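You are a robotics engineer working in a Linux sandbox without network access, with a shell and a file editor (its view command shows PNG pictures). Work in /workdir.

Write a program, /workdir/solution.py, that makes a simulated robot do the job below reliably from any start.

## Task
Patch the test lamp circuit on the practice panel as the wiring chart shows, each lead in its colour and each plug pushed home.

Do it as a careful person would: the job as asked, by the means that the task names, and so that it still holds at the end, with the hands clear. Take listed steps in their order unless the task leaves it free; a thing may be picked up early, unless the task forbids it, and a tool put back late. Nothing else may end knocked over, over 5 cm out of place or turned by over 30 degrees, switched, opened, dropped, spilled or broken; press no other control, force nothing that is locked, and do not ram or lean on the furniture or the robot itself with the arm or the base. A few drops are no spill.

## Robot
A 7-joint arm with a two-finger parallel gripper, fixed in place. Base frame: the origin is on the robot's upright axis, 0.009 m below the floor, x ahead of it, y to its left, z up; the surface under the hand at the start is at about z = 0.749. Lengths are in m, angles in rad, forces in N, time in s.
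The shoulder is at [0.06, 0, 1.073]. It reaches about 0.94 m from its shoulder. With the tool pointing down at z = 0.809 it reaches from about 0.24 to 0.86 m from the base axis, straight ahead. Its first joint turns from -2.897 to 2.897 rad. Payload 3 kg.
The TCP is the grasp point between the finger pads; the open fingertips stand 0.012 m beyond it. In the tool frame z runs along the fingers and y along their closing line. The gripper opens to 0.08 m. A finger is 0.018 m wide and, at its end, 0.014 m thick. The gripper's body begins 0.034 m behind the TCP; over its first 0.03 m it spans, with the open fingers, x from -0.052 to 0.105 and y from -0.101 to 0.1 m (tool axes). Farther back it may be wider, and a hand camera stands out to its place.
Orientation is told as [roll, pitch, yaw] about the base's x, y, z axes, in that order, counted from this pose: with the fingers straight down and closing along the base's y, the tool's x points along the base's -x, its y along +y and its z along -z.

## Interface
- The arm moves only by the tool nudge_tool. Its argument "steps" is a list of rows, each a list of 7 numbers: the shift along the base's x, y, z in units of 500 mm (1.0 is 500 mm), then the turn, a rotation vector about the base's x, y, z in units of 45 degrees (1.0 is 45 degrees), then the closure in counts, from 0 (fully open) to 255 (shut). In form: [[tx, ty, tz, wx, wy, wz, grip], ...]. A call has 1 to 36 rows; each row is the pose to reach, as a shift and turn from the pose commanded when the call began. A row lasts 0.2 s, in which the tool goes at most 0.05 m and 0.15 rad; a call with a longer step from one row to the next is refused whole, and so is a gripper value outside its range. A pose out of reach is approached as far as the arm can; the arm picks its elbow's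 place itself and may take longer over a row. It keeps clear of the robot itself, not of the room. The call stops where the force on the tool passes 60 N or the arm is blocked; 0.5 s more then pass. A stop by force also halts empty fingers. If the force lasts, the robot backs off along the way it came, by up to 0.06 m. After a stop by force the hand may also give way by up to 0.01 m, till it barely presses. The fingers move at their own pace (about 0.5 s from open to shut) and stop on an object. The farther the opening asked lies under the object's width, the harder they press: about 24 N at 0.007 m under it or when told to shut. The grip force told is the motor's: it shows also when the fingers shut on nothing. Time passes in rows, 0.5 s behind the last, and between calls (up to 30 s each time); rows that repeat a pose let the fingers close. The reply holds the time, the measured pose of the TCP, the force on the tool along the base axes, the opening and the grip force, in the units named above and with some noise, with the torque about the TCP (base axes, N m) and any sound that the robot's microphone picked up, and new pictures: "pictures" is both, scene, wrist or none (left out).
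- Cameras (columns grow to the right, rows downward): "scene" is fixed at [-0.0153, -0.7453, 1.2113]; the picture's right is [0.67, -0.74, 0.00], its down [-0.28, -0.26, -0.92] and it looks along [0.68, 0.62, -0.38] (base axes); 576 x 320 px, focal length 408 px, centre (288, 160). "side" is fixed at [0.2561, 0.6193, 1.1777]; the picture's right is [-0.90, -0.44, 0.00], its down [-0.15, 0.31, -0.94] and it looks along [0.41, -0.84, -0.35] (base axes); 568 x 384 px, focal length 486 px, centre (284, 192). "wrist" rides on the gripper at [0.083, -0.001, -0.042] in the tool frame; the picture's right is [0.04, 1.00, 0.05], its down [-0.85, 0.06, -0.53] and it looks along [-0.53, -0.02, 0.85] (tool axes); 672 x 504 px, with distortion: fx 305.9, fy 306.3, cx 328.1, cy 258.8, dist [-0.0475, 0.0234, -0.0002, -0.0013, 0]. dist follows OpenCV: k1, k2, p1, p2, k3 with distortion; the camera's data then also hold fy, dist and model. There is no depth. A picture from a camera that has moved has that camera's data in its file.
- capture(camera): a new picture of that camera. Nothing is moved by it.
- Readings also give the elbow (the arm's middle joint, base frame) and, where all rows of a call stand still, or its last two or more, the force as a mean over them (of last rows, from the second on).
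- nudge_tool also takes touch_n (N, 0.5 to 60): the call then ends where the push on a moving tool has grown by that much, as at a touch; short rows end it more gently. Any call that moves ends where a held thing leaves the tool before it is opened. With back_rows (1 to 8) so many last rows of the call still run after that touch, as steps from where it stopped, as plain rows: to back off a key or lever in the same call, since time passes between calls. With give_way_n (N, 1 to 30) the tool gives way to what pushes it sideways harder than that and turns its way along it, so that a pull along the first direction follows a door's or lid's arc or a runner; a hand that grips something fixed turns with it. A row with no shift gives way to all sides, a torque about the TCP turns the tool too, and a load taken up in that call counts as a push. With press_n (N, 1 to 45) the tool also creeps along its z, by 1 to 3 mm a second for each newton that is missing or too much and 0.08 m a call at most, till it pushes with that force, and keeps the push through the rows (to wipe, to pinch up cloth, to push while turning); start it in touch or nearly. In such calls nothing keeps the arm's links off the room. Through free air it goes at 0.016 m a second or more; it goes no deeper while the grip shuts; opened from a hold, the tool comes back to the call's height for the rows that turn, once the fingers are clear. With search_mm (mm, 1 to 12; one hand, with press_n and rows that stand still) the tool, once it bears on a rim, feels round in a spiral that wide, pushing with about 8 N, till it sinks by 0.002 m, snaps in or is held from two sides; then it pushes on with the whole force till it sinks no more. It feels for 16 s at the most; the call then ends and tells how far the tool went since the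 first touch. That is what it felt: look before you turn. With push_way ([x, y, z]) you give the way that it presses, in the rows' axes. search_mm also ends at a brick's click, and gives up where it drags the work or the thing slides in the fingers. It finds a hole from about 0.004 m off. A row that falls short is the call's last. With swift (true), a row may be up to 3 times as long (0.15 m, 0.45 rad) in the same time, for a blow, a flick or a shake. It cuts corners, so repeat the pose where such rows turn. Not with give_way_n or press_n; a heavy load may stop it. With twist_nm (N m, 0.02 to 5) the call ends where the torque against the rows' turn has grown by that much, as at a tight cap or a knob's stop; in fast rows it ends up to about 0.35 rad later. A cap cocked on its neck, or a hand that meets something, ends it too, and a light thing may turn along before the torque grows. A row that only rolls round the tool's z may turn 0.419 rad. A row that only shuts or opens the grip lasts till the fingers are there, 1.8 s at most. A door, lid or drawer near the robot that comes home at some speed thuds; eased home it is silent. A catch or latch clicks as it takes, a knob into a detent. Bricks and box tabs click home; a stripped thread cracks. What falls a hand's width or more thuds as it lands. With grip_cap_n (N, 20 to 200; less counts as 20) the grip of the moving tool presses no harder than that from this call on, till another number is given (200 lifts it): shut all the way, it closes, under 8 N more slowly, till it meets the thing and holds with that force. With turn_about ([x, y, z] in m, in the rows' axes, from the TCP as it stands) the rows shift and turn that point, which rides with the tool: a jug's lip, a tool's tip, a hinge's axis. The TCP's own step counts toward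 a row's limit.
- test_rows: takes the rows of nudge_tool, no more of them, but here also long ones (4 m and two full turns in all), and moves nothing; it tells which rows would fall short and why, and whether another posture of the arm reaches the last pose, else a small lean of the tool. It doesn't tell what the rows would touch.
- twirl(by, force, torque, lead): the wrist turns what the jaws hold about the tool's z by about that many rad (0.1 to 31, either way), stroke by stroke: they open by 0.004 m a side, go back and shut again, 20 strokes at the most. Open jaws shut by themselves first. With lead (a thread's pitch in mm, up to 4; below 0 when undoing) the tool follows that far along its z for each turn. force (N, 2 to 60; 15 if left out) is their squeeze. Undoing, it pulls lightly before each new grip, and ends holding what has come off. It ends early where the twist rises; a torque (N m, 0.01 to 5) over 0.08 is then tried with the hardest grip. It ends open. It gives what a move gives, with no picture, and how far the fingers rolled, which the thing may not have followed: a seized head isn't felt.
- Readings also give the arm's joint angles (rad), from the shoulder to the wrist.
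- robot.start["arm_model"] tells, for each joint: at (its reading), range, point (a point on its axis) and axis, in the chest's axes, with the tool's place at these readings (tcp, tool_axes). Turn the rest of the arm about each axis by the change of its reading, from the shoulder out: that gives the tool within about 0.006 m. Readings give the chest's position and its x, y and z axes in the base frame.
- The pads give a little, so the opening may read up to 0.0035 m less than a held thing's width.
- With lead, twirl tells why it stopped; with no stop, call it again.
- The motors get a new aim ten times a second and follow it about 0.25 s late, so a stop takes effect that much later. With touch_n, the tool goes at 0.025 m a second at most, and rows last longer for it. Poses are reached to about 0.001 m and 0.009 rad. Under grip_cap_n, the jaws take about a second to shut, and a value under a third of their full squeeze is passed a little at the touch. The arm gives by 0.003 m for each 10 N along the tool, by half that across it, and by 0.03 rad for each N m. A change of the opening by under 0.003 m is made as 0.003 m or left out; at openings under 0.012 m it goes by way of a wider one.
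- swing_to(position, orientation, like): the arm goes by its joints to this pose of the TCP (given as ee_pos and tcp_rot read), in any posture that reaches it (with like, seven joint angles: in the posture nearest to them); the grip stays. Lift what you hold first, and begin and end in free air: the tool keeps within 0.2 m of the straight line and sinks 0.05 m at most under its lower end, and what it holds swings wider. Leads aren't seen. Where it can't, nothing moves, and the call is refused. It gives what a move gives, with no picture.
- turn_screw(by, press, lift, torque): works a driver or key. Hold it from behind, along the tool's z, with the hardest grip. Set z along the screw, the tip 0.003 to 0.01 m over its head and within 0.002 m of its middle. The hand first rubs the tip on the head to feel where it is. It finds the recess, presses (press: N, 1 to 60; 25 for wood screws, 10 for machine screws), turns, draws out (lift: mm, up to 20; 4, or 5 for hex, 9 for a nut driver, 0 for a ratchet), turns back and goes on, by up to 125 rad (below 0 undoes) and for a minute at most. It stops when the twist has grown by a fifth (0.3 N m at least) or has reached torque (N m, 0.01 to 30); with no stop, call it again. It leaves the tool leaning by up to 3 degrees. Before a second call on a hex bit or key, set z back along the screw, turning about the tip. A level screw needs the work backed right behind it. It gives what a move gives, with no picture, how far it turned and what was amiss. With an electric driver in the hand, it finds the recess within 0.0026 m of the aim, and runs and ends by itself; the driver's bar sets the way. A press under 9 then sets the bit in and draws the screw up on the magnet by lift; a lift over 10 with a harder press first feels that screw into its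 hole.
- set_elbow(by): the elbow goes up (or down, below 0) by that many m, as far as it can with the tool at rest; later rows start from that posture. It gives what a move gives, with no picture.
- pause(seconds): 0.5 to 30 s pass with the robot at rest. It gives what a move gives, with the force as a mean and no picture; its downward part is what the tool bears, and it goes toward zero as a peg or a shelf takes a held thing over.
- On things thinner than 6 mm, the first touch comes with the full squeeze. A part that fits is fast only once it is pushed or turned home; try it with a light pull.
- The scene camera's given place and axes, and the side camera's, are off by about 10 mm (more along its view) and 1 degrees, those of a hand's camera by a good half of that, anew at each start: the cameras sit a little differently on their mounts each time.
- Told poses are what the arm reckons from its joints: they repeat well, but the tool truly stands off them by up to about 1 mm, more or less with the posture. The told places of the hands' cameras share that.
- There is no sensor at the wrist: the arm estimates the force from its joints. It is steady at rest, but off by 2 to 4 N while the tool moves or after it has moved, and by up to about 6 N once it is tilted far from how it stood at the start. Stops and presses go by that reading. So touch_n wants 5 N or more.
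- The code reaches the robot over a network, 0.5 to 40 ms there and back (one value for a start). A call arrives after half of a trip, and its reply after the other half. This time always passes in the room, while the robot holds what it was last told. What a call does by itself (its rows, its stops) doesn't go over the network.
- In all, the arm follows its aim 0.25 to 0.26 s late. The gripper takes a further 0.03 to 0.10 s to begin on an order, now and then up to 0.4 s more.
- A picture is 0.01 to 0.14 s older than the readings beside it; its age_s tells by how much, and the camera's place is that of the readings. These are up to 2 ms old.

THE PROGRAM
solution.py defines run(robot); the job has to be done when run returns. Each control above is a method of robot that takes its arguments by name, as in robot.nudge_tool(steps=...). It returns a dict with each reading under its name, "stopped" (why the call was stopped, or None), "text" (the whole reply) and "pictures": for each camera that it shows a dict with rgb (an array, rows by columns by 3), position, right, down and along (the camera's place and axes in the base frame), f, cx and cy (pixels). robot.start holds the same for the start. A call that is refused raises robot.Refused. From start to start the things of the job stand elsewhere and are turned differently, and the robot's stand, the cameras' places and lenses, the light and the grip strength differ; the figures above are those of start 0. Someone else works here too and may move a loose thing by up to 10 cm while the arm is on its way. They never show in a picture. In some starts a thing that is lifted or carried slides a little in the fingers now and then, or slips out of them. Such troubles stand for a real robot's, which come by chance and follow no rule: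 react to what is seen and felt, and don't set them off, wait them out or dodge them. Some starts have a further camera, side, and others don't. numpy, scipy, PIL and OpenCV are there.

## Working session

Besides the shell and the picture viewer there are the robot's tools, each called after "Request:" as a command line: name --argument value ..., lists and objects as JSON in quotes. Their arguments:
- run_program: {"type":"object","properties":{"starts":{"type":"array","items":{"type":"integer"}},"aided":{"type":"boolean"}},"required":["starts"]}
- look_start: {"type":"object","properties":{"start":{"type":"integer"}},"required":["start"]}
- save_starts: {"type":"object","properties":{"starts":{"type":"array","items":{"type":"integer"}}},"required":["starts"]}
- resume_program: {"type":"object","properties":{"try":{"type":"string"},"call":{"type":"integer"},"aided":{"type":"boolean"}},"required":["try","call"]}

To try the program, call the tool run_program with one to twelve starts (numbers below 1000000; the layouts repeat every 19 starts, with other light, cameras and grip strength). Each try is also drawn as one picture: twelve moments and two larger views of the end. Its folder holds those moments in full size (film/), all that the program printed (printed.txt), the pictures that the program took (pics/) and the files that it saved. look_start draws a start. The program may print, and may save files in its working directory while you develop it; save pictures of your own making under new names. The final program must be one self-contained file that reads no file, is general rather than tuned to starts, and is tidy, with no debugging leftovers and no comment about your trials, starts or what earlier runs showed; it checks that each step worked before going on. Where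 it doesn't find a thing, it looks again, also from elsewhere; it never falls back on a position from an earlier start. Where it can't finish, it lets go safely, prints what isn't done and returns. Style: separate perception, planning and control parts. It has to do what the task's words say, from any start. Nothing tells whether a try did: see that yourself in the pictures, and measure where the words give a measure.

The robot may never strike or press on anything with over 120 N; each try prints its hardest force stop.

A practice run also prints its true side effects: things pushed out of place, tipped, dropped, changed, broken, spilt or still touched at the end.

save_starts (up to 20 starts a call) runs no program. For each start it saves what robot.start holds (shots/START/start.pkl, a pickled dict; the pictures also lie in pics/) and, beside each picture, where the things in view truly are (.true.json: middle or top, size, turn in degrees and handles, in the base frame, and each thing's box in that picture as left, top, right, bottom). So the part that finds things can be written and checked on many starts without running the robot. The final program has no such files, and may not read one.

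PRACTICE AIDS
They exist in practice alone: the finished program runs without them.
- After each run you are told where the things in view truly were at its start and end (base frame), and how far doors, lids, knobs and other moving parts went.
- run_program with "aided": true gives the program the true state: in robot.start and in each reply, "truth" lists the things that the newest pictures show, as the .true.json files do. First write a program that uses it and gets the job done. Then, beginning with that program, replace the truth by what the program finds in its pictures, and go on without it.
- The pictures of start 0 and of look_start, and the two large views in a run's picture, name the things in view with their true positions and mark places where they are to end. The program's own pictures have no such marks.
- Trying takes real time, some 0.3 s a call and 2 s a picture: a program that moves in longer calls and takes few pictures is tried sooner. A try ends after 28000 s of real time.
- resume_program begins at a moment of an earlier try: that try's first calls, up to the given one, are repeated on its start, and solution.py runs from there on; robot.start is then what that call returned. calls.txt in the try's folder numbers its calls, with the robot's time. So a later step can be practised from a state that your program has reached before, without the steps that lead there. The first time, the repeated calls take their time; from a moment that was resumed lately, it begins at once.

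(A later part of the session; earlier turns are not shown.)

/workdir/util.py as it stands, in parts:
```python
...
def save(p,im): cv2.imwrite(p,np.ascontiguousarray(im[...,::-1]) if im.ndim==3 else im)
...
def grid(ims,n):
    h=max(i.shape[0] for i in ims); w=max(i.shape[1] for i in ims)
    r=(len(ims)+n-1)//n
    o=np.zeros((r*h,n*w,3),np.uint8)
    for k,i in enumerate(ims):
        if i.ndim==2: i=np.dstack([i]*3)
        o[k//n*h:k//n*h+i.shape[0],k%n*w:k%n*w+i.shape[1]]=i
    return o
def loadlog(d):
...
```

```bash
cd /workdir; cat parts/p2_plug.py parts/p4_arm.py exp1.py harness.py util.py
```

```text
@dataclass
class Barrel:
    """A plug's round body: the middle of the end with the pin, and the way to the other end."""
    foot: np.ndarray
    axis: np.ndarray
    scale: float

    def along(self, share):
        return self.foot + np.multiply.outer(share, self.axis) * PLUG_LENGTH * self.scale

    @property
    def tip(self):
        return self.along(-PIN_LENGTH / PLUG_LENGTH)

    def moved(self, change):
        """The barrel shifted by change[:3] and turned about its middle by change[3:]."""
        axis = Rotation.from_rotvec(change[3:]).apply(self.axis)
        foot = self.along(0.5) + change[:3] - axis * PLUG_LENGTH * self.scale / 2
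        return Barrel(foot, axis, self.scale)

    def outline(self, view):
        """Picture places round the barrel's silhouette, and their outward normals."""
        radius, sight = PLUG_RADIUS * self.scale, view.origin - self.foot
        height = sight @ self.axis
        facing = unit(sight - height * self.axis)
        sideways = np.cross(self.axis, facing)
        graze = np.arccos(min(radius / max(sight @ facing, 1e-9), 0.95))
        steps = (np.arange(14) + 0.5) / 14

        def end(start, face_seen):
            return start + (2 * np.pi * np.sign(start) * face_seen - 2 * start) * steps

        angles = np.r_[end(-graze, height < 0), graze + 0 * steps,
                       end(graze, height > PLUG_LENGTH * self.scale), -graze + 0 * steps]
        shares = np.r_[0 * steps, steps, 1 + 0 * steps, 1 - steps].clip(0.012, 0.988)
        rim = np.outer(np.cos(angles), facing) + np.outer(np.sin(angles), sideways)
        uv = view.project(self.along(shares) + radius * rim)
        normals = unit(np.roll(uv, -1, 0) - np.roll(uv, 1, 0))[:, ::-1] * [1, -1]
        return uv, normals * np.sign(np.sum(normals * (uv - uv.mean(0))))

    def paint(self, view):
        """The colour that the picture shows where the barrel is."""
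        return np.median(np.nan_to_num(view.colours(self.along(np.linspace(0.1, 0.9, 25)))), axis=0)


def tint(colours, white):
    """Colours as chromaticity and a little brightness, so that shading counts for little."""
    balanced = colours / white + 0.04
    total = balanced.sum(-1, keepdims=True)
    return np.concatenate([balanced / total, 0.12 * np.log(total)], -1)


def likeness(colours, paint, white):
    """1 where a colour is the given paint, falling to 0 as it differs."""
    gap = np.linalg.norm(tint(colours, white) - tint(paint, white), axis=-1)
    return np.nan_to_num(1 / (1 + (gap / 0.17) ** 3))


def find_edges(view, barrel, white, span):
    """Near each place of the outline, the sharpest edge at which the barrel's paint ends."""
    uv, normals = barrel.outline(view)
    per_metre = view.focal[0] / np.linalg.norm(barrel.along(0.5) - view.origin)
    margin = int(2 * (2 + 0.0008 * per_metre))
    half = int(2 * (1.5 + span * per_metre))
    offsets = np.arange(-half - margin, half + margin + 1) / 2
    across = view.pixels(uv[:, None] + normals[:, None] * offsets[:, None])
    shown = ~np.isnan(across).any((1, 2))
    across = cv2.GaussianBlur(np.nan_to_num(across), (0, 3), 1.4, sigmaY=0.7)
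    like = likeness(across, barrel.paint(view), white)
    fall = like[:, :-2 * margin] - like[:, 2 * margin:]
    sharp = np.linalg.norm(np.gradient((across / white + 0.02) ** 0.7, axis=1), axis=-1)
    score = sharp[:, margin:-margin] * fall.clip(0, 0.25)
    found = offsets[margin + score.argmax(1), None]
    return uv + normals * found, normals, shown & (score.max(1) > 0.001)


def fit_barrel(views, guess, white, play, reach=0.005, part=slice(None)):
    """Fit a barrel to its edges; play holds the likely changes of pose, one to a row.

    Gives the barrel and the share of its outline that lies on an edge.
    """
    amounts = np.zeros(len(play))
    for span in (reach, reach * 0.6, 0.002, 0.001):
        barrel = guess.moved(amounts @ play)
        edges = [[item[part] for item in find_edges(view, barrel, white, span)] for view in views]

        def misfit(x):
            tried = guess.moved(x @ play)
            errors = [np.sum((tried.outline(view)[0][part] - uv) * normals, 1) * clear
                      for view, (uv, normals, clear) in zip(views, edges)]
            return np.concatenate(errors + [x])

        fit = least_squares(misfit, amounts, loss="cauchy", f_scale=600 * span, max_nfev=15)
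        amounts = fit.x
    on_edge = np.concatenate([clear for *_, clear in edges]) & (abs(fit.fun[:-len(play)]) < 1.5)
    return guess.moved(amounts @ play), on_edge.mean()


def standing_plug(view, hole, scale, white):
    """Colour and foot of a plug that stands at or near the hole, or None."""
    above_shade = slice(18, -4)
    barrel, share = fit_barrel([view], Barrel(hole, UP, scale), white, np.eye(6)[:2] * 0.005,
                               part=above_shade)
    return (colour_name(barrel.paint(view) / white), barrel.foot, share) if share > 0.5 else None


# --------------------------------------------------------------------------------------------
# Control
# --------------------------------------------------------------------------------------------

class Arm:
    """Moves the tool through poses of the base frame and keeps the newest readings."""

    def __init__(self, robot):
        self.robot, self.reading = robot, robot.start
        self.aim, self.aim_attitude = self.position, self.attitude
        self.closure = 0.0

    @property
    def position(self):
        return np.array(self.reading["ee_pos"])

    @property
    def attitude(self):
        return Rotation.from_euler("xyz", self.reading["tcp_rot"])

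    @property
    def force(self):
        return np.array(self.reading.get("mean force", self.reading["contact_force"]))

    def heard(self, sound):
        return any("heard" in line and sound in line for line in self.reading["text"].splitlines())

    def send(self, poses, **options):
        """One call with a row for each pose; True if it ran to its end."""
        rows = [[*(position - self.aim) / 0.5,
                 *(attitude * self.aim_attitude.inv()).as_rotvec() / (np.pi / 4), self.closure]
                for position, attitude in poses]
        self.reading = self.robot.nudge_tool(steps=np.array(rows).tolist(), **options)
        if self.reading["stopped"] or "press_n" in options:
            self.aim, self.aim_attitude = self.position, self.attitude
        else:
            self.aim, self.aim_attitude = poses[-1]
        return not self.reading["stopped"]

    def move(self, way, attitude=None, pace=0.045, rest=1, look=False, **options):
        """Go through the points of the way, turning evenly; pace is the travel in one row."""
        points = np.vstack([self.aim, way])
        start = self.aim_attitude
        swing = np.zeros(3) if attitude is None else (attitude * start.inv()).as_rotvec()
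        travel = np.r_[0, np.cumsum(np.linalg.norm(np.diff(points, axis=0), axis=1) + 1e-6)]
        count = int(np.ceil(max(travel[-1] / pace, np.linalg.norm(swing) / 0.14)))
        strides = np.r_[0.5, np.ones(count - 1), 0.5]
        poses = [(np.array([np.interp(share * travel[-1], travel, c) for c in points.T]),
                  Rotation.from_rotvec(share * swing) * start)
                 for share in np.r_[np.cumsum(strides) / strides.sum(), np.ones(rest)]]
        while len(poses) > 36:
            if not self.send(poses[:30], **options):
                return False
            poses = poses[30:]
        return self.send(poses, pictures="wrist" if look else "none", **options)

    def rezero(self):
        """In free air, after a touch: take the measured pose for the commanded one."""
        self.aim, self.aim_attitude = self.position, self.attitude

    def set_opening(self, width):
        self.closure = float(np.round(255 * (1 - width / 0.08)))

    def grip(self, width):
        self.set_opening(width)
        self.send([(self.aim, self.aim_attitude)])

    def press(self, force, rows=5, **options):
        self.send([(self.aim, self.aim_attitude)] * rows, press_n=force, **options)

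def run(robot):
    arm=Arm(robot); pic=lambda: arm.reading['pictures']['wrist']
    F=find_panel(View(pic()))
    for az in (0,.5,-.5):
        if F is None:
            arm.move([turn(az).apply([.5,0,1.08])],turn(az),rest=2,look=True); F=find_panel(View(pic()))
    pics=[]
    for p,ya,pi in (((0,0,.17),0,.4),((0.02,.04,.13),.7,0),((0,0,.08),0,0),((0.02,-.04,.13),-.7,0),((-.04,0,.2),0,-.2)):
        arm.move([F.world(p)],turn(F.yaw+ya,pi),rest=2,look=True); pics.append(pic())
    m,F=calibrate(pics,F.origin); print(m,F); B=turn(F.yaw); s=F.scale
    w=np.median(paper_white(View(pics[0],m),F.world(SOCKETS),np.eye(3)[:2]),axis=0)
    arm.move([F.world([.04,0,.24])],turn(F.yaw,-.44),rest=2,look=True); print(read_chart(View(pic(),m),F))
    holes=[]
    for H in RACK_HOLES:
        arm.move([F.world(H.mean(0)+[.06,0,.15])],B,rest=2,look=True); v=View(pic(),m); H=F.world(H)
        P=[standing_plug(v,h,s,w) for h in H]; print([p and (p[0],round(p[2],1)) for p in P])
        d=np.median([p[1]-h for p,h in zip(P,H) if p],axis=0); print(B.inv().apply(d)); holes+=list(H+d)
    G=PLUG_LENGTH*s-.0045
    def move(h,t,via=(),rack=False):
        h=holes[h]; T=holes[t] if rack else F.world(SOCKETS[t]); top=lambda p:np.r_[p[:2],F.origin[2]+.09]
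        arm.set_opening(.023)
        arm.move([top(h),h+UP*.065],B,rest=2,look=True); p=standing_plug(View(pic(),m),h,s,w)
        print('pick',p and (p[0],B.inv().apply(p[1]-h),round(p[2],2)))
        arm.move([h+UP*G],pace=.015); arm.grip(0)
        arm.move([h+UP*(G+.025)],pace=.012,rest=0)
        if not arm.move([top(h),*[F.world(x) for x in via],top(T)],pace=.03,rest=2,look=True) or arm.reading['gripper_width']<.008:
            print('LOST',arm.reading['stopped']); arm.grip(.023); arm.move([arm.position+UP*.05],look=True); return
        if not rack:
            r=fit_ring(View(pic(),m),T,s); print('ring',None if r is None else B.inv().apply(r-T))
            if r is not None: T=r
        arm.move([T+UP*(G+.020)],pace=.02,rest=1)
        ok=arm.move([T+UP*(G+(0.001 if rack else .008))],pace=.004,touch_n=9,rest=0)
        if not ok: print('rim',arm.position-T-UP*G,arm.force); arm.press(10,search_mm=4); print(arm.reading['text'][-300:])
        if not rack:
            for f in (30,42):
                arm.press(f,rows=3); print('press',f,B.inv().apply(arm.position-T-UP*G),arm.force,arm.heard('snap'))
                if arm.heard('snap'): break
        arm.grip(.023); arm.move([arm.aim+UP*.075],pace=.03,rest=2,look=True); arm.rezero()
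        arm.move([top(T)],B,rest=0)
    var=int(round(robot.start['pictures']['wrist']['f']*10))%3; print('variant',var)
    # sockets: 0 Lamp1 1 Lamp2 2 Amm1 3 Amm2 4 Reg1 5 Reg2 6 N 7 L 8 F1 9 F2 10 S1 11 S2
    move(6,9); move(7,10)
    move(5,6); move(4,0)
    move(11,11); move(10,5)
    if var==0:
        move(2,7); move(3,8,[(-.03,.22,.17),(.07,.02,.2)])
        move(0,3); move(1,4,[(-.04,.15,.17),(-.03,-.12,.2)])
        move(8,7,rack=True); move(9,2); move(7,1,[(-.04,-.15,.17),(-.03,.1,.2)])
    elif var==1:
        move(3,7); move(2,8,[(-.03,.22,.17),(.07,.02,.2)])
        move(1,3); move(0,4,[(-.04,.15,.17),(-.03,-.18,.18)])
        move(8,6,rack=True); move(9,2); move(6,1,[(-.04,-.15,.17),(-.03,.1,.2)])
    else:
        move(2,7); move(3,8,[(.03,.22,.1),(.09,.06,.1)])
        move(0,3); move(1,4,[(-.01,.17,.1),(0,-.2,.1)])
        move(8,6,rack=True); move(9,7,rack=True); move(6,2); move(7,1,[(-.01,-.17,.1),(0,.06,.1)])
    arm.set_opening(.08); arm.move([F.world([.02,0,.17])],turn(F.yaw,.3),rest=2,look=True)

_run = run
def run(robot):
    import pickle, traceback, inspect
    log = []
    def pack(name, kw, r):
        r = dict(r); r['pictures'] = {k: {**v, 'rgb': cv2.imencode('.png', v['rgb'])[1]} for k, v in r.get('pictures', {}).items()}
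        where = [f.function for f in inspect.stack(0)[2:9] if f.function not in ('send', 'move', 'run', '<module>')]
        log.append((name, kw, r, where))
    class Proxy:
        start = {k: v for k, v in robot.start.items() if k != 'truth'}; Refused = robot.Refused
        def __getattr__(self, name):
            def call(**kw):
                r = getattr(robot, name)(**kw); pack(name, kw, r)
                return {k: v for k, v in r.items() if k != 'truth'}
            return call
    import builtins
    globals()['print'] = lambda *a, **k: builtins.print(f'[{len(log)-1}]', *a, **k)
    np.set_printoptions(precision=4, suppress=True, linewidth=200)
    pack('start', {}, robot.start)
    try:
        _run(Proxy())
    finally:
        pickle.dump(log, open('log.pkl', 'wb'))
import pickle, numpy as np, cv2
def load(s): return pickle.load(open(f'/workdir/shots/{s}/start.pkl','rb'))
def save(p,im): cv2.imwrite(p,np.ascontiguousarray(im[...,::-1]) if im.ndim==3 else im)
def up(im,k): return cv2.resize(im,None,fx=k,fy=k,interpolation=cv2.INTER_CUBIC)
def grid(ims,n):
    h=max(i.shape[0] for i in ims); w=max(i.shape[1] for i in ims)
    r=(len(ims)+n-1)//n
    o=np.zeros((r*h,n*w,3),np.uint8)
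    for k,i in enumerate(ims):
        if i.ndim==2: i=np.dstack([i]*3)
        o[k//n*h:k//n*h+i.shape[0],k%n*w:k%n*w+i.shape[1]]=i
    return o
def loadlog(d):
    L=pickle.load(open(d+'/log.pkl','rb'))
    class Lazy(dict):
        def __getitem__(s,k):
            v=dict.__getitem__(s,k)
            return cv2.imdecode(v,1) if k=='rgb' else v
    for n,kw,r,w in L: r['pictures']={k:Lazy(v) for k,v in r['pictures'].items()}
    return L
```

```bash
cd /workdir; for s in 9 10 11 12 13 14 15 16 17 18; do echo $s $(grep variant runs/005_start$s/printed.txt); done; cat > t5.py <<'E'
from util import *
import sys
ims=[]
for s in (9,10,11,12,13,14):
    L=loadlog(f'runs/005_start{s}'); im=L[-1][2]['pictures']['wrist']['rgb'].copy()
    cv2.putText(im,str(s),(10,30),0,1,(255,0,255),2); ims.append(im)
save('v/f1.png',grid(ims,3))
ims=[]
for s in (15,16,17,18):
    L=loadlog(f'runs/005_start{s}'); im=L[-1][2]['pictures']['wrist']['rgb'].copy()
    cv2.putText(im,str(s),(10,30),0,1,(255,0,255),2); ims.append(im)
save('v/f2.png',grid(ims,2))
for s in (9,18):
    L=loadlog(f'runs/005_start{s}')
    for i,(n,kw,r,w) in enumerate(L):
        if r.get('stopped') and 'touch' not in r['stopped']:
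            print(s,i,{k:v for k,v in kw.items() if k!='steps'},np.round(kw['steps'][-1],4),len(kw['steps'])); print(r['text'][:700])
E
python3 t5.py
```

```text
9 [8] variant 0
10 [8] variant 2
11 [8] variant 2
12 [9] variant 1
13 [8] variant 2
14 [8] variant 2
15 [8] variant 2
16 [8] variant 2
17 [8] variant 1
18 [9] variant 2
9 27 {'pictures': 'none', 'touch_n': 9} [ 0.00e+00  0.00e+00 -2.40e-02  0.00e+00  0.00e+00  0.00e+00  2.55e+02] 5
clock: 53.2
ee_pos: [0.7111, -0.1125, 0.8386]
tcp_rot: [0.005, 0.002, 0.168]
contact_force: [0.7, 1.0, -1.8]
torque: [0.0, 0.15, -0.13]
gripper_width: 0.0114
grip_force: 62.3
joint angles: [0.126, 0.675, -0.328, 1.758, 0.304, 0.761, -0.525]
elbow: [0.3199, 0.006, 1.2711]
joints allow a turn about the tool's z of: [2.967, -3.84]
chest position: [-0.0001, 0.0002, 1.0731]
chest axes: [[1.0, 0.0, 0.0], [0.0, 1.0, 0.0], [0.0, 0.0, 1.0]]
stopped in row 5: the force on the tool changed by as much as was asked; the commanded pose now lies on the row's line, as far along as the tool got
9 28 {'press_n': 10, 'search_mm': 4} [  0.   0.   0.   0.   0.   0. 255.] 5
clock: 63.2
ee_pos: [0.7076, -0.1149, 0.8297]
tcp_rot: [0.004, -0.005, 0.173]
contact_force: [1.3, 1.8, 0.9]
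mean force: [-0.76, 0.74, 7.18]
torque: [-0.07, 0.07, -0.08]
gripper_width: 0.0114
grip_force: 62.2
joint angles: [0.112, 0.679, -0.314, 1.777, 0.302, 0.73, -0.538]
elbow: [0.3211, 0.0039, 1.2699]
joints allow a turn about the tool's z of: [2.967, -3.84]
the tool went since the first touch: [-0.0034, -0.0018, -0.0053]
chest position: [-0.0001, 0.0002, 1.0731]
chest axes: [[1.0, -0.0001, 0.0], [0.0001, 1.0, 0.0], [0.0, 0.0, 1.0]]
stopped in row 5: it sank and bears again, or is held from two sides; the commanded pose is now the measured one
9 39 {'pictures': 'none', 'touch_n': 9} [ 0.00e+00  0.00e+00 -2.40e-02  0.00e+00  0.00e+00  0.00e+00  2.55e+02] 5
clock: 82.8
ee_pos: [0.6751, 0.096, 0.8369]
tcp_rot: [0.006, 0.002, 0.167]
contact_force: [0.5, 1.6, 2.1]
torque: [0.09, 0.25, -0.07]
gripper_width: 0.0108
grip_force: 61.9
joint angles: [0.394, 0.569, -0.248, 1.932, 0.223, 0.668, -0.161]
elbow: [0.287, 0.0731, 1.2958]
joints allow a turn about the tool's z of: [2.618, -4.189]
chest position: [-0.0002, 0.0002, 1.0731]
chest axes: [[1.0, 0.0, 0.0001], [0.0, 1.0, 0.0], [-0.0001, 0.0, 1.0]]
stopped in row 5: the force on the tool changed by as much as was asked; the commanded pose now lies on the row's line, as far along as the tool got
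9 40 {'press_n': 10, 'search_mm': 4} [  0.   0.   0.   0.   0.   0. 255.] 5
clock: 93.2
ee_pos: [0.6744, 0.099, 0.8306]
tcp_rot: [-0.021, 0.005, 0.16]
contact_force: [2.4, 0.6, -1.2]
mean force: [-1.08, 0.88, 7.81]
torque: [-0.14, 0.09, -0.16]
gripper_width: 0.0109
grip_force: 61.9
joint angles: [0.412, 0.583, -0.257, 1.93, 0.197, 0.658, -0.122]
elbow: [0.289, 0.0771, 1.293]
joints allow a turn about the tool's z of: [2.618, -4.189]
the tool went since the first touch: [-0.0009, 0.0028, -0.0053]
chest position: [0.0, 0.0002, 1.0731]
chest axes: [[1.0, 0.0001, -0.0001], [-0.0001, 1.0, 0.0], [0.0001, 0.0, 1.0]]
stopped in row 5: it sank and bears again, or is held from two sides; the commanded pose is now the measured one
9 42 {'press_n': 42} [  0.   0.   0.   0.   0.   0. 255.] 3
clock: 95.8
ee_pos: [0.6761, 0.0985, 0.8224]
tcp_rot: [-0.014, -0.012, 0.161]
contact_force: [-3.3, -1.3, 2.2]
mean force: [-8.66, -2.19, 34.52]
torque: [0.19, 0.14, 0.01]
gripper_width: 0.0114
grip_force: 62.1
joint angles: [0.4, 0.599, -0.243, 1.934, 0.208, 0.623, -0.131]
elbow: [0.2932, 0.077, 1.2889]
joints allow a turn about the tool's z of: [2.618, -4.189]
chest position: [-0.0003, -0.0, 1.0731]
chest axes: [[1.0, 0.0, 0.0001], [0.0, 1.0, 0.0], [-0.0001, 0.0, 1.0]]
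heard: snap
stops so far: 1, the hardest at 78 N
stopped in row 3: the force on the tool passed its limit at 78 N (the readings are from after the stop); the commanded pose is now the measured one
9 52 {'pictures': 'none', 'touch_n': 9} [ 0.00e+00  0.00e+00 -2.40e-02  0.00e+00  0.00e+00  0.00e+00  2.55e+02] 5
clock: 112.7
ee_pos: [0.5818, 0.0824, 0.8398]
tcp_rot: [-0.002, 0.0, 0.171]
contact_force: [-1.3, -0.5, 5.6]
torque: [-0.16, 0.36, 0.01]
gripper_width: 0.0109
grip_force: 62.0
joint angles: [0.463, 0.354, -0.288, 2.295, 0.199, 0.513, -0.154]
elbow: [0.2352, 0.0609, 1.3421]
joints allow a turn about the tool's z of: [2.793, -4.363]
chest position: [-0.0002, -0.0, 1.0731]
chest axes: [[1.0, 0.0, 0.0], [0.0, 1.0, 0.0], [0.0, 0.0, 1.0]]
stops so far: 1, the hardest at 78 N
stopped in row 5: the force on the tool changed by as much as was asked; the commanded pose now lies on the row's line, as far along as the tool got
9 53 {'press_n': 10, 'search_mm': 4} [  0.   0.   0.   0.   0.   0. 255.] 5
clock: 115.6
ee_pos: [0.5806, 0.0826, 0.8358]
tcp_rot: [-0.005, 0.005, 0.171]
contact_force: [0.8, -0.4, 2.8]
mean force: [-1.02, 0.17, 6.88]
torque: [-0.02, 0.33, -0.09]
gripper_width: 0.0108
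grip_force: 62.2
joint angles: [0.463, 0.363, -0.286, 2.295, 0.195, 0.51, -0.148]
elbow: [0.2369, 0.062, 1.3399]
joints allow a turn about the tool's z of: [2.793, -4.363]
the tool went since the first touch: [-0.0011, -0.0001, -0.004]
chest position: [-0.0003, -0.0, 1.0731]
chest axes: [[1.0, 0.0, 0.0001], [0.0, 1.0, 0.0], [-0.0001, 0.0, 1.0]]
stops so far: 1, the hardest at 78 N
stopped in row 5: it sank and bears again, or is held from two sides; the commanded pose is now the measured one
9 77 {'pictures': 'none', 'touch_n': 9} [ 0.00e+00  0.00e+00 -2.40e-02  0.00e+00  0.00e+00  0.00e+00  2.55e+02] 5
clock: 156.3
ee_pos: [0.6248, -0.1734, 0.8388]
tcp_rot: [-0.002, -0.002, 0.164]
contact_force: [0.2, 0.3, 1.0]
torque: [0.02, 0.14, -0.11]
gripper_width: 0.0109
grip_force: 61.8
joint angles: [0.038, 0.503, -0.335, 2.061, 0.276, 0.616, -0.648]
elbow: [0.2822, -0.0191, 1.312]
joints allow a turn about the tool's z of: [3.142, -3.84]
chest position: [-0.0002, -0.0002, 1.0729]
chest axes: [[1.0, 0.0, 0.0], [0.0, 1.0, 0.0], [0.0, 0.0, 1.0]]
stops so far: 1, the hardest at 78 N
stopped in row 5: the force on the tool changed by as much as was asked; the commanded pose now lies on the row's line, as far along as the tool got
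9 78 {'press_n': 10, 'search_mm': 4} [  0.   0.   0.   0.   0.   0. 255.] 5
clock: 161.1
ee_pos: [0.6254, -0.1736, 0.8313]
tcp_rot: [-0.005, 0.0, 0.164]
contact_force: [-1.6, 1.7, 0.2]
mean force: [-1.92, 1.17, 7.4]
torque: [-0.12, 0.03, -0.04]
gripper_width: 0.0114
grip_force: 62.2
joint angles: [0.035, 0.52, -0.328, 2.056, 0.278, 0.604, -0.646]
elbow: [0.2859, -0.0189, 1.308]
joints allow a turn about the tool's z of: [3.142, -3.84]
the tool went since the first touch: [0.0003, 0.0, -0.0076]
chest position: [-0.0002, -0.0002, 1.0729]
chest axes: [[1.0, 0.0, 0.0], [0.0, 1.0, 0.0], [0.0, 0.0, 1.0]]
stops so far: 1, the hardest at 78 N
stopped in row 5: it sank and bears again, or is held from two sides; the commanded pose is now the measured one
9 90 {'pictures': 'none', 'touch_n': 9} [ 0.00e+00  0.00e+00 -2.40e-02  0.00e+00  0.00e+00  0.00e+00  2.55e+02] 5
clock: 181.5
ee_pos: [0.6828, 0.0521, 0.8366]
tcp_rot: [0.002, 0.003, 0.167]
contact_force: [-1.6, 0.0, 3.7]
torque: [0.05, 0.0, -0.14]
gripper_width: 0.0109
grip_force: 62.4
joint angles: [0.271, 0.569, -0.194, 1.922, 0.169, 0.67, -0.195]
elbow: [0.294, 0.0479, 1.2948]
joints allow a turn about the tool's z of: [2.793, -4.189]
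chest position: [-0.0001, -0.0, 1.073]
chest axes: [[1.0, 0.0, 0.0001], [0.0, 1.0, 0.0], [-0.0001, 0.0, 1.0]]
stops so far: 1, the hardest at 78 N
stopped in row 5: the force on the tool changed by as much as was asked; the commanded pose now lies on the row's line, as far along as the tool got
9 91 {'press_n': 10, 'search_mm': 4} [  0.   0.   0.   0.   0.   0. 255.] 5
clock: 186.7
ee_pos: [0.6827, 0.0528, 0.8306]
tcp_rot: [-0.019, 0.014, 0.17]
contact_force: [-2.1, 0.3, -0.5]
mean force: [-1.73, -0.66, 6.36]
torque: [0.12, -0.25, -0.08]
gripper_width: 0.0109
grip_force: 61.7
joint angles: [0.284, 0.585, -0.202, 1.913, 0.148, 0.672, -0.175]
elbow: [0.297, 0.0521, 1.2919]
joints allow a turn about the tool's z of: [2.618, -4.189]
the tool went since the first touch: [-0.0003, 0.0008, -0.005]
chest position: [0.0, -0.0, 1.073]
chest axes: [[1.0, 0.0, 0.0], [0.0, 1.0, 0.0], [0.0, 0.0, 1.0]]
stops so far: 1, the hardest at 78 N
stopped in row 5: it sank and bears again, or is held from two sides; the commanded pose is now the measured one
9 127 {'pictures': 'none', 'touch_n': 9} [ 0.00e+00  0.00e+00 -2.40e-02  0.00e+00  0.00e+00  0.00e+00  2.55e+02] 5
clock: 248.6
ee_pos: [0.6172, -0.1282, 0.8354]
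tcp_rot: [-0.003, 0.0, 0.168]
contact_force: [0.2, 1.2, 4.2]
torque: [-0.11, 0.21, -0.01]
gripper_width: 0.0109
grip_force: 61.8
joint angles: [0.112, 0.466, -0.328, 2.133, 0.262, 0.578, -0.572]
elbow: [0.274, -0.0029, 1.32]
joints allow a turn about the tool's z of: [3.142, -3.84]
chest position: [-0.0001, 0.0002, 1.0731]
chest axes: [[1.0, 0.0, 0.0001], [0.0, 1.0, 0.0], [-0.0001, 0.0, 1.0]]
stops so far: 1, the hardest at 78 N
stopped in row 5: the force on the tool changed by as much as was asked; the commanded pose now lies on the row's line, as far along as the tool got
9 128 {'press_n': 10, 'search_mm': 4} [  0.   0.   0.   0.   0.   0. 255.] 5
clock: 251.8
ee_pos: [0.6169, -0.128, 0.8303]
tcp_rot: [-0.009, -0.01, 0.169]
contact_force: [0.1, 0.6, 2.2]
mean force: [0.81, 0.37, 7.17]
torque: [-0.1, 0.08, 0.09]
gripper_width: 0.0109
grip_force: 61.8
joint angles: [0.106, 0.475, -0.319, 2.142, 0.269, 0.55, -0.578]
elbow: [0.276, -0.0031, 1.318]
joints allow a turn about the tool's z of: [3.142, -3.84]
the tool went since the first touch: [-0.0005, 0.0002, -0.0051]
chest position: [-0.0001, 0.0002, 1.0731]
chest axes: [[1.0, 0.0, 0.0001], [0.0, 1.0, 0.0], [-0.0001, 0.0, 1.0]]
stops so far: 1, the hardest at 78 N
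stopped in row 5: it sank and bears again, or is held from two sides; the commanded pose is now the measured one
9 130 {'press_n': 42} [  0.   0.   0.   0.   0.   0. 255.] 3
clock: 254.2
ee_pos: [0.6187, -0.1281, 0.8221]
tcp_rot: [-0.002, -0.026, 0.167]
contact_force: [-2.6, 2.2, 4.4]
mean force: [-8.86, 3.53, 33.27]
torque: [0.06, 0.18, 0.05]
gripper_width: 0.0118
grip_force: 62.1
joint angles: [0.084, 0.492, -0.295, 2.14, 0.293, 0.522, -0.599]
elbow: [0.2799, -0.006, 1.314]
joints allow a turn about the tool's z of: [3.142, -3.84]
chest position: [-0.0002, 0.0001, 1.0731]
chest axes: [[1.0, 0.0, 0.0001], [0.0, 1.0, -0.0001], [-0.0001, 0.0001, 1.0]]
heard: snap
stops so far: 2, the hardest at 80 N
stopped in row 3: the force on the tool passed its limit at 80 N (the readings are from after the stop); the commanded pose is now the measured one
9 162 {'pictures': 'none', 'touch_n': 9} [ 0.00e+00  0.00e+00 -2.40e-02  0.00e+00  0.00e+00  0.00e+00  2.55e+02] 5
clock: 307.2
ee_pos: [0.5904, 0.0358, 0.8389]
tcp_rot: [0.002, 0.007, 0.173]
contact_force: [0.5, 0.0, 1.2]
torque: [0.05, 0.03, -0.04]
gripper_width: 0.0114
grip_force: 62.3
joint angles: [0.3, 0.36, -0.22, 2.281, 0.155, 0.522, -0.215]
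elbow: [0.2429, 0.038, 1.3409]
joints allow a turn about the tool's z of: [2.793, -4.189]
chest position: [0.0001, -0.0002, 1.0729]
chest axes: [[1.0, 0.0, 0.0], [0.0, 1.0, 0.0], [0.0, 0.0, 1.0]]
stops so far: 2, the hardest at 80 N
stopped in row 5: the force on the tool changed by as much as was asked; the commanded pose now lies on the row's line, as far along as the tool got
9 163 {'press_n': 10, 'search_mm': 4} [  0.   0.   0.   0.   0.   0. 255.] 5
clock: 310.8
ee_pos: [0.5898, 0.0362, 0.8308]
tcp_rot: [0.004, 0.03, 0.174]
contact_force: [1.3, 0.4, -0.1]
mean force: [-1.21, 0.69, 7.34]
torque: [-0.09, 0.1, -0.03]
gripper_width: 0.0114
grip_force: 62.2
joint angles: [0.295, 0.382, -0.215, 2.264, 0.157, 0.539, -0.218]
elbow: [0.25, 0.0391, 1.336]
joints allow a turn about the tool's z of: [2.793, -4.189]
the tool went since the first touch: [0.0002, -0.0001, -0.0074]
chest position: [0.0002, -0.0002, 1.0729]
chest axes: [[1.0, 0.0, -0.0001], [0.0, 1.0, 0.0], [0.0001, 0.0, 1.0]]
stops so far: 2, the hardest at 80 N
stopped in row 5: it sank and bears again, or is held from two sides; the commanded pose is now the measured one
18 16 {'pictures': 'none', 'touch_n': 9} [ 0.00e+00  0.00e+00 -2.40e-02  0.00e+00  0.00e+00  0.00e+00  2.55e+02] 5
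clock: 36.9
ee_pos: [0.6756, -0.2126, 0.8395]
tcp_rot: [0.0, -0.002, -0.218]
contact_force: [-0.4, -0.3, 0.2]
torque: [0.05, -0.08, 0.02]
gripper_width: 0.0113
grip_force: 38.8
joint angles: [-0.731, 0.672, 0.435, 1.801, -0.394, 0.754, 0.129]
elbow: [0.2728, -0.1451, 1.274]
joints allow a turn about the tool's z of: [2.618, -4.189]
chest position: [0.0001, 0.0001, 1.073]
chest axes: [[1.0, 0.0, 0.0], [0.0, 1.0, 0.0], [0.0, 0.0, 1.0]]
stopped in row 5: the force on the tool changed by as much as was asked; the commanded pose now lies on the row's line, as far along as the tool got
18 17 {'press_n': 10, 'search_mm': 4} [  0.   0.   0.   0.   0.   0. 255.] 5
clock: 39.7
ee_pos: [0.6754, -0.2129, 0.8311]
tcp_rot: [0.007, 0.002, -0.215]
contact_force: [0.7, -1.4, 0.3]
mean force: [-1.05, 0.46, 6.44]
torque: [0.08, -0.14, 0.11]
gripper_width: 0.0113
grip_force: 38.8
joint angles: [-0.73, 0.689, 0.429, 1.796, -0.391, 0.745, 0.12]
elbow: [0.276, -0.1472, 1.2689]
joints allow a turn about the tool's z of: [2.618, -4.014]
the tool went since the first touch: [0.0, -0.0003, -0.0051]
chest position: [0.0001, 0.0001, 1.073]
chest axes: [[1.0, 0.0, 0.0], [0.0, 1.0, 0.0], [0.0, 0.0, 1.0]]
stopped in row 5: it sank and bears again, or is held from two sides; the commanded pose is now the measured one
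18 78 {'press_n': 42} [  0.   0.   0.   0.   0.   0. 255.] 3
clock: 139.6
ee_pos: [0.5613, -0.2962, 0.8234]
tcp_rot: [0.0, -0.005, -0.22]
contact_force: [-2.6, 1.0, 4.0]
mean force: [-6.08, 4.9, 29.11]
torque: [0.14, -0.08, 0.15]
gripper_width: 0.012
grip_force: 39.2
joint angles: [-0.857, 0.515, 0.314, 2.093, -0.281, 0.569, -0.124]
elbow: [0.2261, -0.1531, 1.3088]
joints allow a turn about the tool's z of: [2.967, -4.014]
chest position: [-0.0001, 0.0, 1.0733]
chest axes: [[1.0, 0.0, 0.0002], [0.0, 1.0, -0.0001], [-0.0002, 0.0001, 1.0]]
heard: snap
stops so far: 1, the hardest at 75 N
stopped in row 3: the force on the tool passed its limit at 75 N (the readings are from after the stop); the commanded pose is now the measured one
18 124 {'pictures': 'none', 'touch_n': 9} [ 0.00e+00  0.00e+00 -2.40e-02  0.00e+00  0.00e+00  0.00e+00  2.55e+02] 5
clock: 218.3
ee_pos: [0.5707, -0.2507, 0.8375]
tcp_rot: [-0.003, 0.0, -0.215]
contact_force: [-1.0, 0.3, 4.5]
torque: [0.02, -0.19, 0.1]
gripper_width: 0.0113
grip_force: 39.0
joint angles: [-0.766, 0.454, 0.302, 2.143, -0.248, 0.576, -0.07]
elbow: [0.228, -0.1269, 1.323]
joints allow a turn about the tool's z of: [2.967, -4.014]
chest position: [-0.0001, -0.0, 1.0729]
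chest axes: [[1.0, 0.0, 0.0001], [0.0, 1.0, 0.0], [-0.0001, 0.0, 1.0]]
stops so far: 1, the hardest at 75 N
stopped in row 5: the force on the tool changed by as much as was asked; the commanded pose now lies on the row's line, as far along as the tool got
18 125 {'press_n': 10, 'search_mm': 4} [  0.   0.   0.   0.   0.   0. 255.] 5
clock: 220.9
ee_pos: [0.5708, -0.2503, 0.8318]
tcp_rot: [-0.005, -0.003, -0.216]
contact_force: [0.9, 0.0, 1.2]
mean force: [-0.85, -0.06, 6.54]
torque: [-0.02, -0.15, 0.11]
gripper_width: 0.0112
grip_force: 38.3
joint angles: [-0.761, 0.464, 0.295, 2.147, -0.253, 0.559, -0.065]
elbow: [0.2298, -0.1291, 1.32]
joints allow a turn about the tool's z of: [2.967, -4.014]
the tool went since the first touch: [-0.0002, 0.0002, -0.005]
chest position: [-0.0, -0.0, 1.0729]
chest axes: [[1.0, 0.0, 0.0], [0.0, 1.0, 0.0], [0.0, 0.0, 1.0]]
stops so far: 1, the hardest at 75 N
stopped in row 5: it sank and bears again, or is held from two sides; the commanded pose is now the measured one
18 127 {'press_n': 42} [  0.   0.   0.   0.   0.   0. 255.] 3
clock: 223.0
ee_pos: [0.5719, -0.2505, 0.8237]
tcp_rot: [-0.005, -0.012, -0.216]
contact_force: [-2.7, 1.4, 5.1]
mean force: [-5.83, 2.44, 29.61]
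torque: [0.06, -0.11, 0.16]
gripper_width: 0.0118
grip_force: 39.1
joint angles: [-0.75, 0.482, 0.283, 2.145, -0.262, 0.534, -0.058]
elbow: [0.234, -0.1311, 1.316]
joints allow a turn about the tool's z of: [2.967, -4.014]
chest position: [-0.0003, 0.0, 1.073]
chest axes: [[1.0, 0.0, 0.0002], [0.0, 1.0, -0.0001], [-0.0002, 0.0001, 1.0]]
heard: snap
stops so far: 2, the hardest at 84 N
stopped in row 3: the force on the tool passed its limit at 84 N (the readings are from after the stop); the commanded pose is now the measured one
```

View /workdir/v/f1.png

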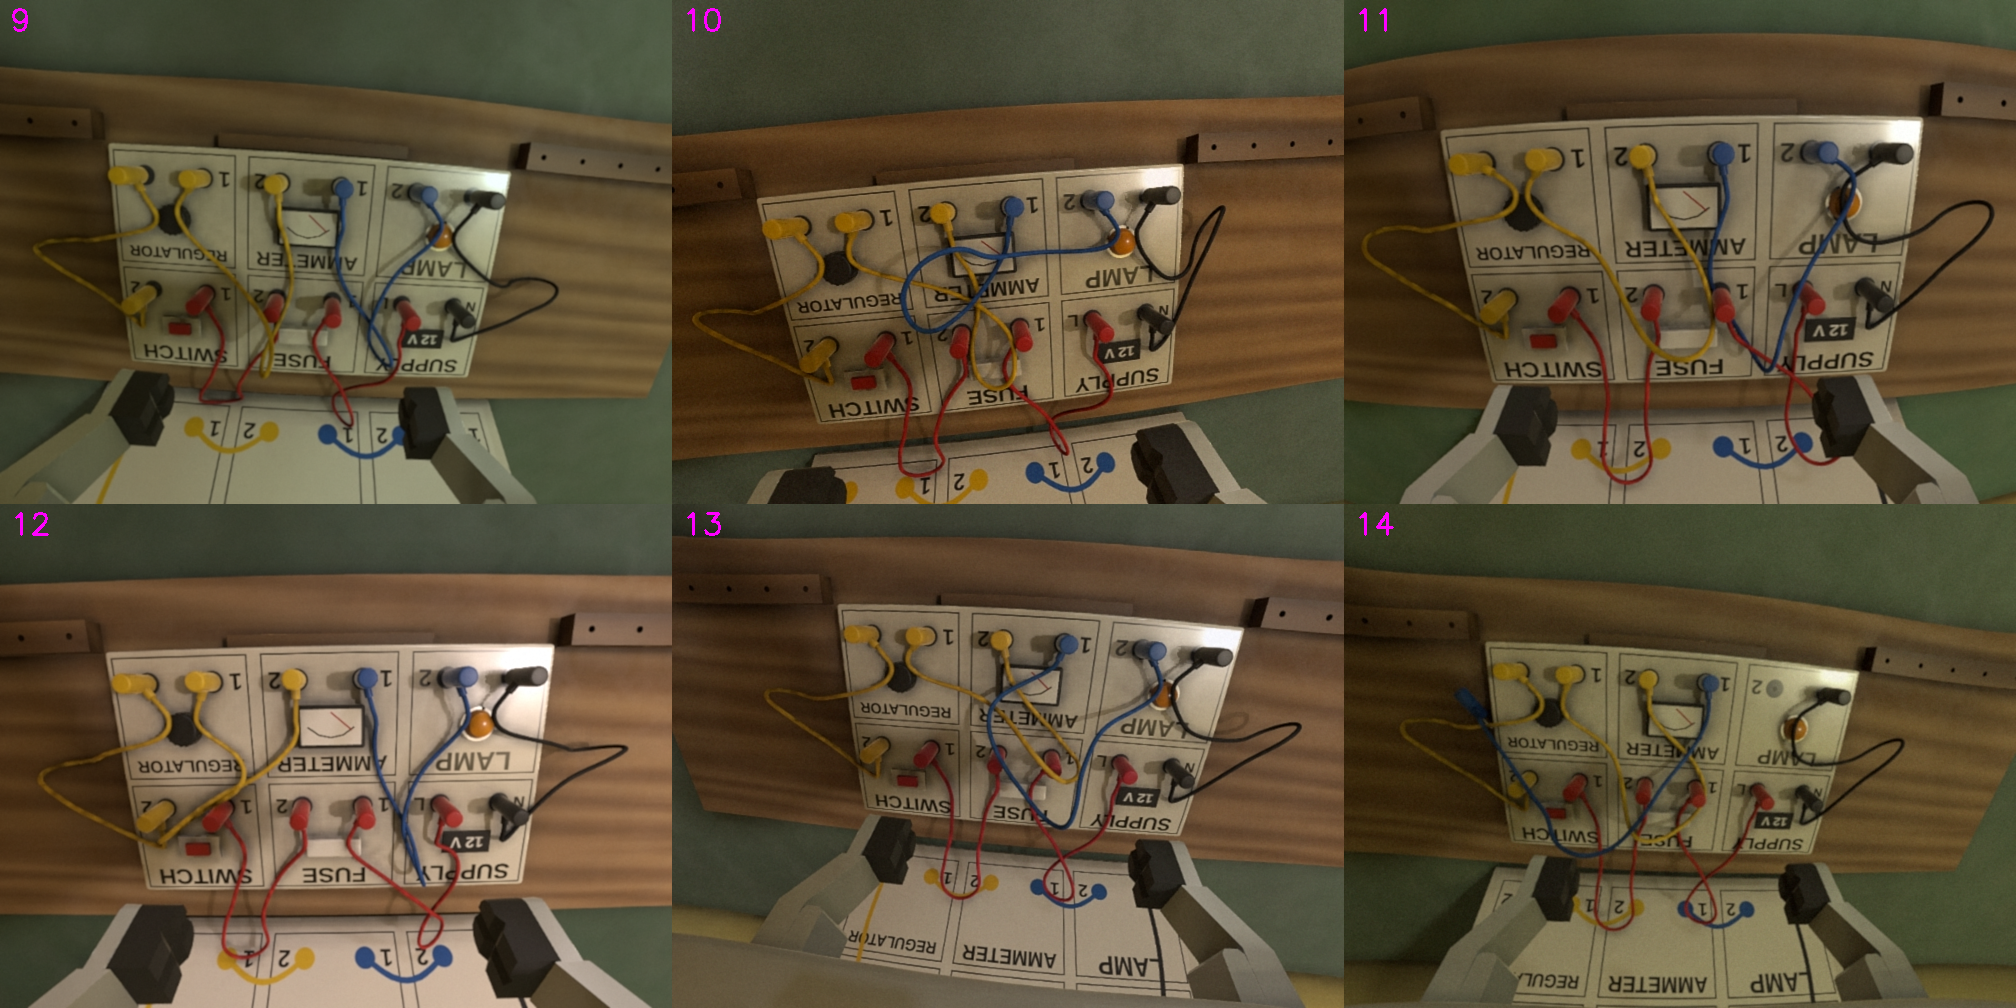

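```bash
cd /workdir; cat > t6.py <<'E'
from util import *
import sys
np.set_printoptions(precision=1,suppress=True,linewidth=200)
for s in (9,10,11,12,13,14,15,16,17,18):
    L=loadlog(f'runs/005_start{s}')
    out=[]
    for i,(n,kw,r,w) in enumerate(L):
        if kw.get('press_n',0)>=30:
            out.append(f"{kw['press_n']}:{r['contact_force'][2]:.0f}/{r['contact_force'][0]:.0f}{'S' if 'snap' in r['text'] else ''}")
            g=r['grip_force']
        elif 'heard' in r['text']: out.append('['+r['text'].split('heard: ')[1].split('\n')[0]+']')
    print(s,g,' '.join(out))
L=loadlog('runs/005_start15')
print(L[10][2]['truth'][:3])
E
python3 t6.py; grep press runs/005_start15/printed.txt | head -30;  grep press runs/005_start9/printed.txt | head -30
```

```text
9 62.0 30:26/-8 42:39/-11 30:15/-1S 30:26/-7 42:2/-3S 30:24/-9 42:39/-13 30:22/-7 42:40/-14 30:29/-13 42:42/-15 30:26/-9 42:40/-12 30:27/-10 42:39/-14 30:25/-11 42:41/-15 30:25/-5 42:4/-3S 30:27/-8 42:39/-12 30:12/-0S
10 67.2 30:21/-5S 30:19/-7S 30:22/-7S 30:22/-9S [snap] 30:29/-12 42:43/-18 30:28/-13S 30:19/-6S 30:26/-13S 30:19/-7S 30:20/-7S 30:21/-9S 30:21/-6S
11 42.0 30:19/-10S 30:19/-10S 30:19/-9S 30:23/-9S 30:21/-9S 30:16/-8S 30:20/-8S 30:29/-16 42:42/-22 30:24/-8S 30:12/0S 30:25/-4 42:38/-4S 30:17/-2 42:40/-8S
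12 25.3 30:16/-4S 30:16/-6S 30:19/-5S 30:16/-8S 30:18/-7S 30:18/-6S 30:26/-8 42:26/-6S 30:26/-9 42:36/-9S 30:18/-4S 30:17/-2S 30:16/-5S 30:28/-8 42:41/-11
13 21.6 30:21/-8S 30:18/-7S 30:19/-8S 30:20/-4S 30:19/-7S 30:19/-3S 30:20/-8S 30:21/-9S 30:26/-10S 30:28/-7S 30:9/5S 30:30/-13 42:24/-9S
14 67.3 30:21/-8S 30:25/-9S 30:19/-8S 30:20/-6S 30:18/-6S 30:13/-1S 30:21/-9S 30:26/-11S 30:19/-9S 30:16/-2S 30:17/-4S
15 61.3 30:27/-8 42:41/-12 30:22/-9 42:39/-11 30:21/-8 42:41/-12 30:23/-6 42:36/-6S 30:21/-7 42:38/-10 30:24/-7 42:40/-9 30:20/-6 42:40/-13 30:21/-9 42:42/-18 30:24/-8 42:40/-11 30:27/-6 42:36/-5 30:23/-5 42:38/-7 30:24/-8 42:37/-5
16 35.1 30:20/-4S 30:20/-4S 30:24/-8 42:40/-17 30:26/-8 42:37/-10S 30:16/-6S 30:21/-6S 30:25/-9 42:25/-2S 30:25/-7 42:31/-10S 30:18/-3S 30:15/-1S 30:19/-7S
17 54.3 30:21/-8 42:41/-14 30:22/-8 42:38/-11 30:25/-10 42:42/-16 30:23/-8 42:34/-7S 30:23/-7 42:41/-13 30:21/-3 42:32/-4S 30:21/-8 42:41/-12 30:22/-8 42:40/-11 30:22/-6 42:42/-14 30:26/-6 42:37/-6 30:23/-7 42:33/-9S 30:24/-6 42:42/-13
18 39.3 30:25/-5 42:41/-14 30:17/-4S 30:24/-5 42:42/-14 30:25/-9 42:36/-9S 30:24/-6 42:41/-10 30:24/-6 42:4/-3S 30:25/-7 42:38/-10 30:24/-10 42:39/-12 30:27/-6 42:41/-11 30:26/-5 42:5/-3S 30:24/-4 42:41/-12S 30:26/-9 42:41/-13
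[{'name': 'red patch lead', 'centre': [0.588, 0.267, 0.773], 'corners': [[0.51, 0.246, 0.793], [0.651, 0.251, 0.766], [0.652, 0.285, 0.766], [0.507, 0.285, 0.793]], 'top_z': 0.793}, {'name': 'red patch plug', 'centre': [0.499, 0.245, 0.789], 'size': [0.013, 0.013, 0.048], 'yaw': -86.0, 'tilt': 0, 'foot_top_z': [0.765, 0.813]}, {'name': 'red patch plug', 'centre': [0.495, 0.285, 0.789], 'size': [0.013, 0.013, 0.048], 'yaw': -86.0, 'tilt': 0, 'foot_top_z': [0.765, 0.813]}]
[17] press 30 [0.0007 0.0002 0.006 ] [-5.46 -1.01 20.39] False
[18] press 42 [0.0014 0.0001 0.0053] [-12.    -0.62  38.27] False
[30] press 30 [0.0002 0.0021 0.0061] [-6.21  0.42 16.33] False
[31] press 42 [0.002  0.0019 0.0044] [-10.15   0.85  34.52] False
[43] press 30 [0.0002 0.0011 0.0065] [-6.75 -3.34 16.52] False
[44] press 42 [0.0015 0.0008 0.0056] [-11.59  -4.45  36.33] False
[56] press 30 [ 0.001  -0.0012  0.0061] [-4.52 -1.92 16.01] False
[57] press 42 [ 0.0025 -0.0011  0.0002] [-6.04 -2.01 30.67] True
[69] press 30 [-0.0024  0.0021  0.0065] [-4.21  0.53 15.35] False
[70] press 42 [-0.0003  0.002   0.0051] [-9.36  2.67 33.89] False
[82] press 30 [ 0.0005 -0.001   0.0057] [-5.92  5.95 19.93] False
[83] press 42 [ 0.0021 -0.0013  0.0043] [-8.46  7.63 36.79] False
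[95] press 30 [0.0009 0.0011 0.0067] [-4.87 -2.53 15.62] False
[96] press 42 [0.0015 0.0011 0.0062] [-11.19  -3.3   35.93] False
[108] press 30 [0.0005 0.0008 0.0075] [-5.99  0.64 15.42] False
[109] press 42 [0.0006 0.0007 0.0075] [-16.24  -0.15  38.35] False
[121] press 30 [ 0.0002 -0.0012  0.0059] [-5.01  0.38 16.71] False
[122] press 42 [ 0.001  -0.0012  0.0055] [-10.67   2.75  37.79] False
[134] press 30 [0.0001 0.0015 0.009 ] [-4.72  1.95 20.08] False
[135] press 42 [0.0018 0.0014 0.0043] [-4.68  1.97 34.06] False
[167] press 30 [-0.0001 -0.0009  0.0086] [-5.68  0.51 18.5 ] False
[168] press 42 [ 0.0015 -0.0011  0.0042] [-5.91  0.38 32.98] False
[180] press 30 [0.0009 0.0024 0.0099] [-6.37 -1.16 18.59] False
[181] press 42 [0.0032 0.0023 0.0043] [-4.7  -0.92 32.16] False
[16] press 30 [ 0.0012 -0.0004  0.0056] [-5.64 -0.74 18.22] False
[17] press 42 [ 0.0019 -0.0004  0.003 ] [-10.53  -0.11  35.65] False
[29] press 30 [-0.0013 -0.0014 -0.0005] [-2.71  3.09 15.  ] True
[41] press 30 [0.0015 0.002  0.0048] [-4.78 -0.27 18.5 ] False
[42] press 42 [ 0.0014  0.0016 -0.0013] [-8.66 -2.19 34.52] True
[54] press 30 [-0.0007 -0.0001  0.0057] [-5.21 -0.67 16.78] False
[55] press 42 [ 0.0002 -0.0001  0.0029] [-11.56  -1.03  35.06] False
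[66] press 30 [ 0.002  -0.0004  0.0051] [-4.17  2.41 14.09] False
[67] press 42 [ 0.0026 -0.0004  0.0024] [-10.53   4.9   34.77] False
[79] press 30 [ 0.0011 -0.0004  0.0071] [-10.1    4.22  21.23] False
[80] press 42 [ 0.0018 -0.0008  0.0046] [-13.6    5.72  37.39] False
[92] press 30 [0.0015 0.0003 0.0052] [-7.22 -0.11 18.78] False
[93] press 42 [0.0021 0.0005 0.0025] [-11.79   0.19  36.1 ] False
[104] press 30 [ 0.001  -0.0003  0.007 ] [-6.73  0.62 19.4 ] False
[105] press 42 [ 0.002  -0.0004  0.004 ] [-12.89   0.55  35.46] False
[116] press 30 [ 0.0008 -0.0007  0.006 ] [-8.11  2.73 18.15] False
[117] press 42 [ 0.0016 -0.0007  0.0035] [-12.45   3.11  36.5 ] False
[129] press 30 [ 0.001  -0.0001  0.0043] [-4.07  1.88 18.77] False
[130] press 42 [ 0.0012 -0.0006 -0.0016] [-8.86  3.53 33.27] True
[151] press 30 [ 0.0012 -0.0005  0.0053] [-5.72  0.83 18.56] False
[152] press 42 [ 0.0019 -0.0005  0.0027] [-10.69   0.1   35.85] False
[164] press 30 [ 0.002  -0.0004 -0.0004] [-2.75 -0.39 13.79] True
```

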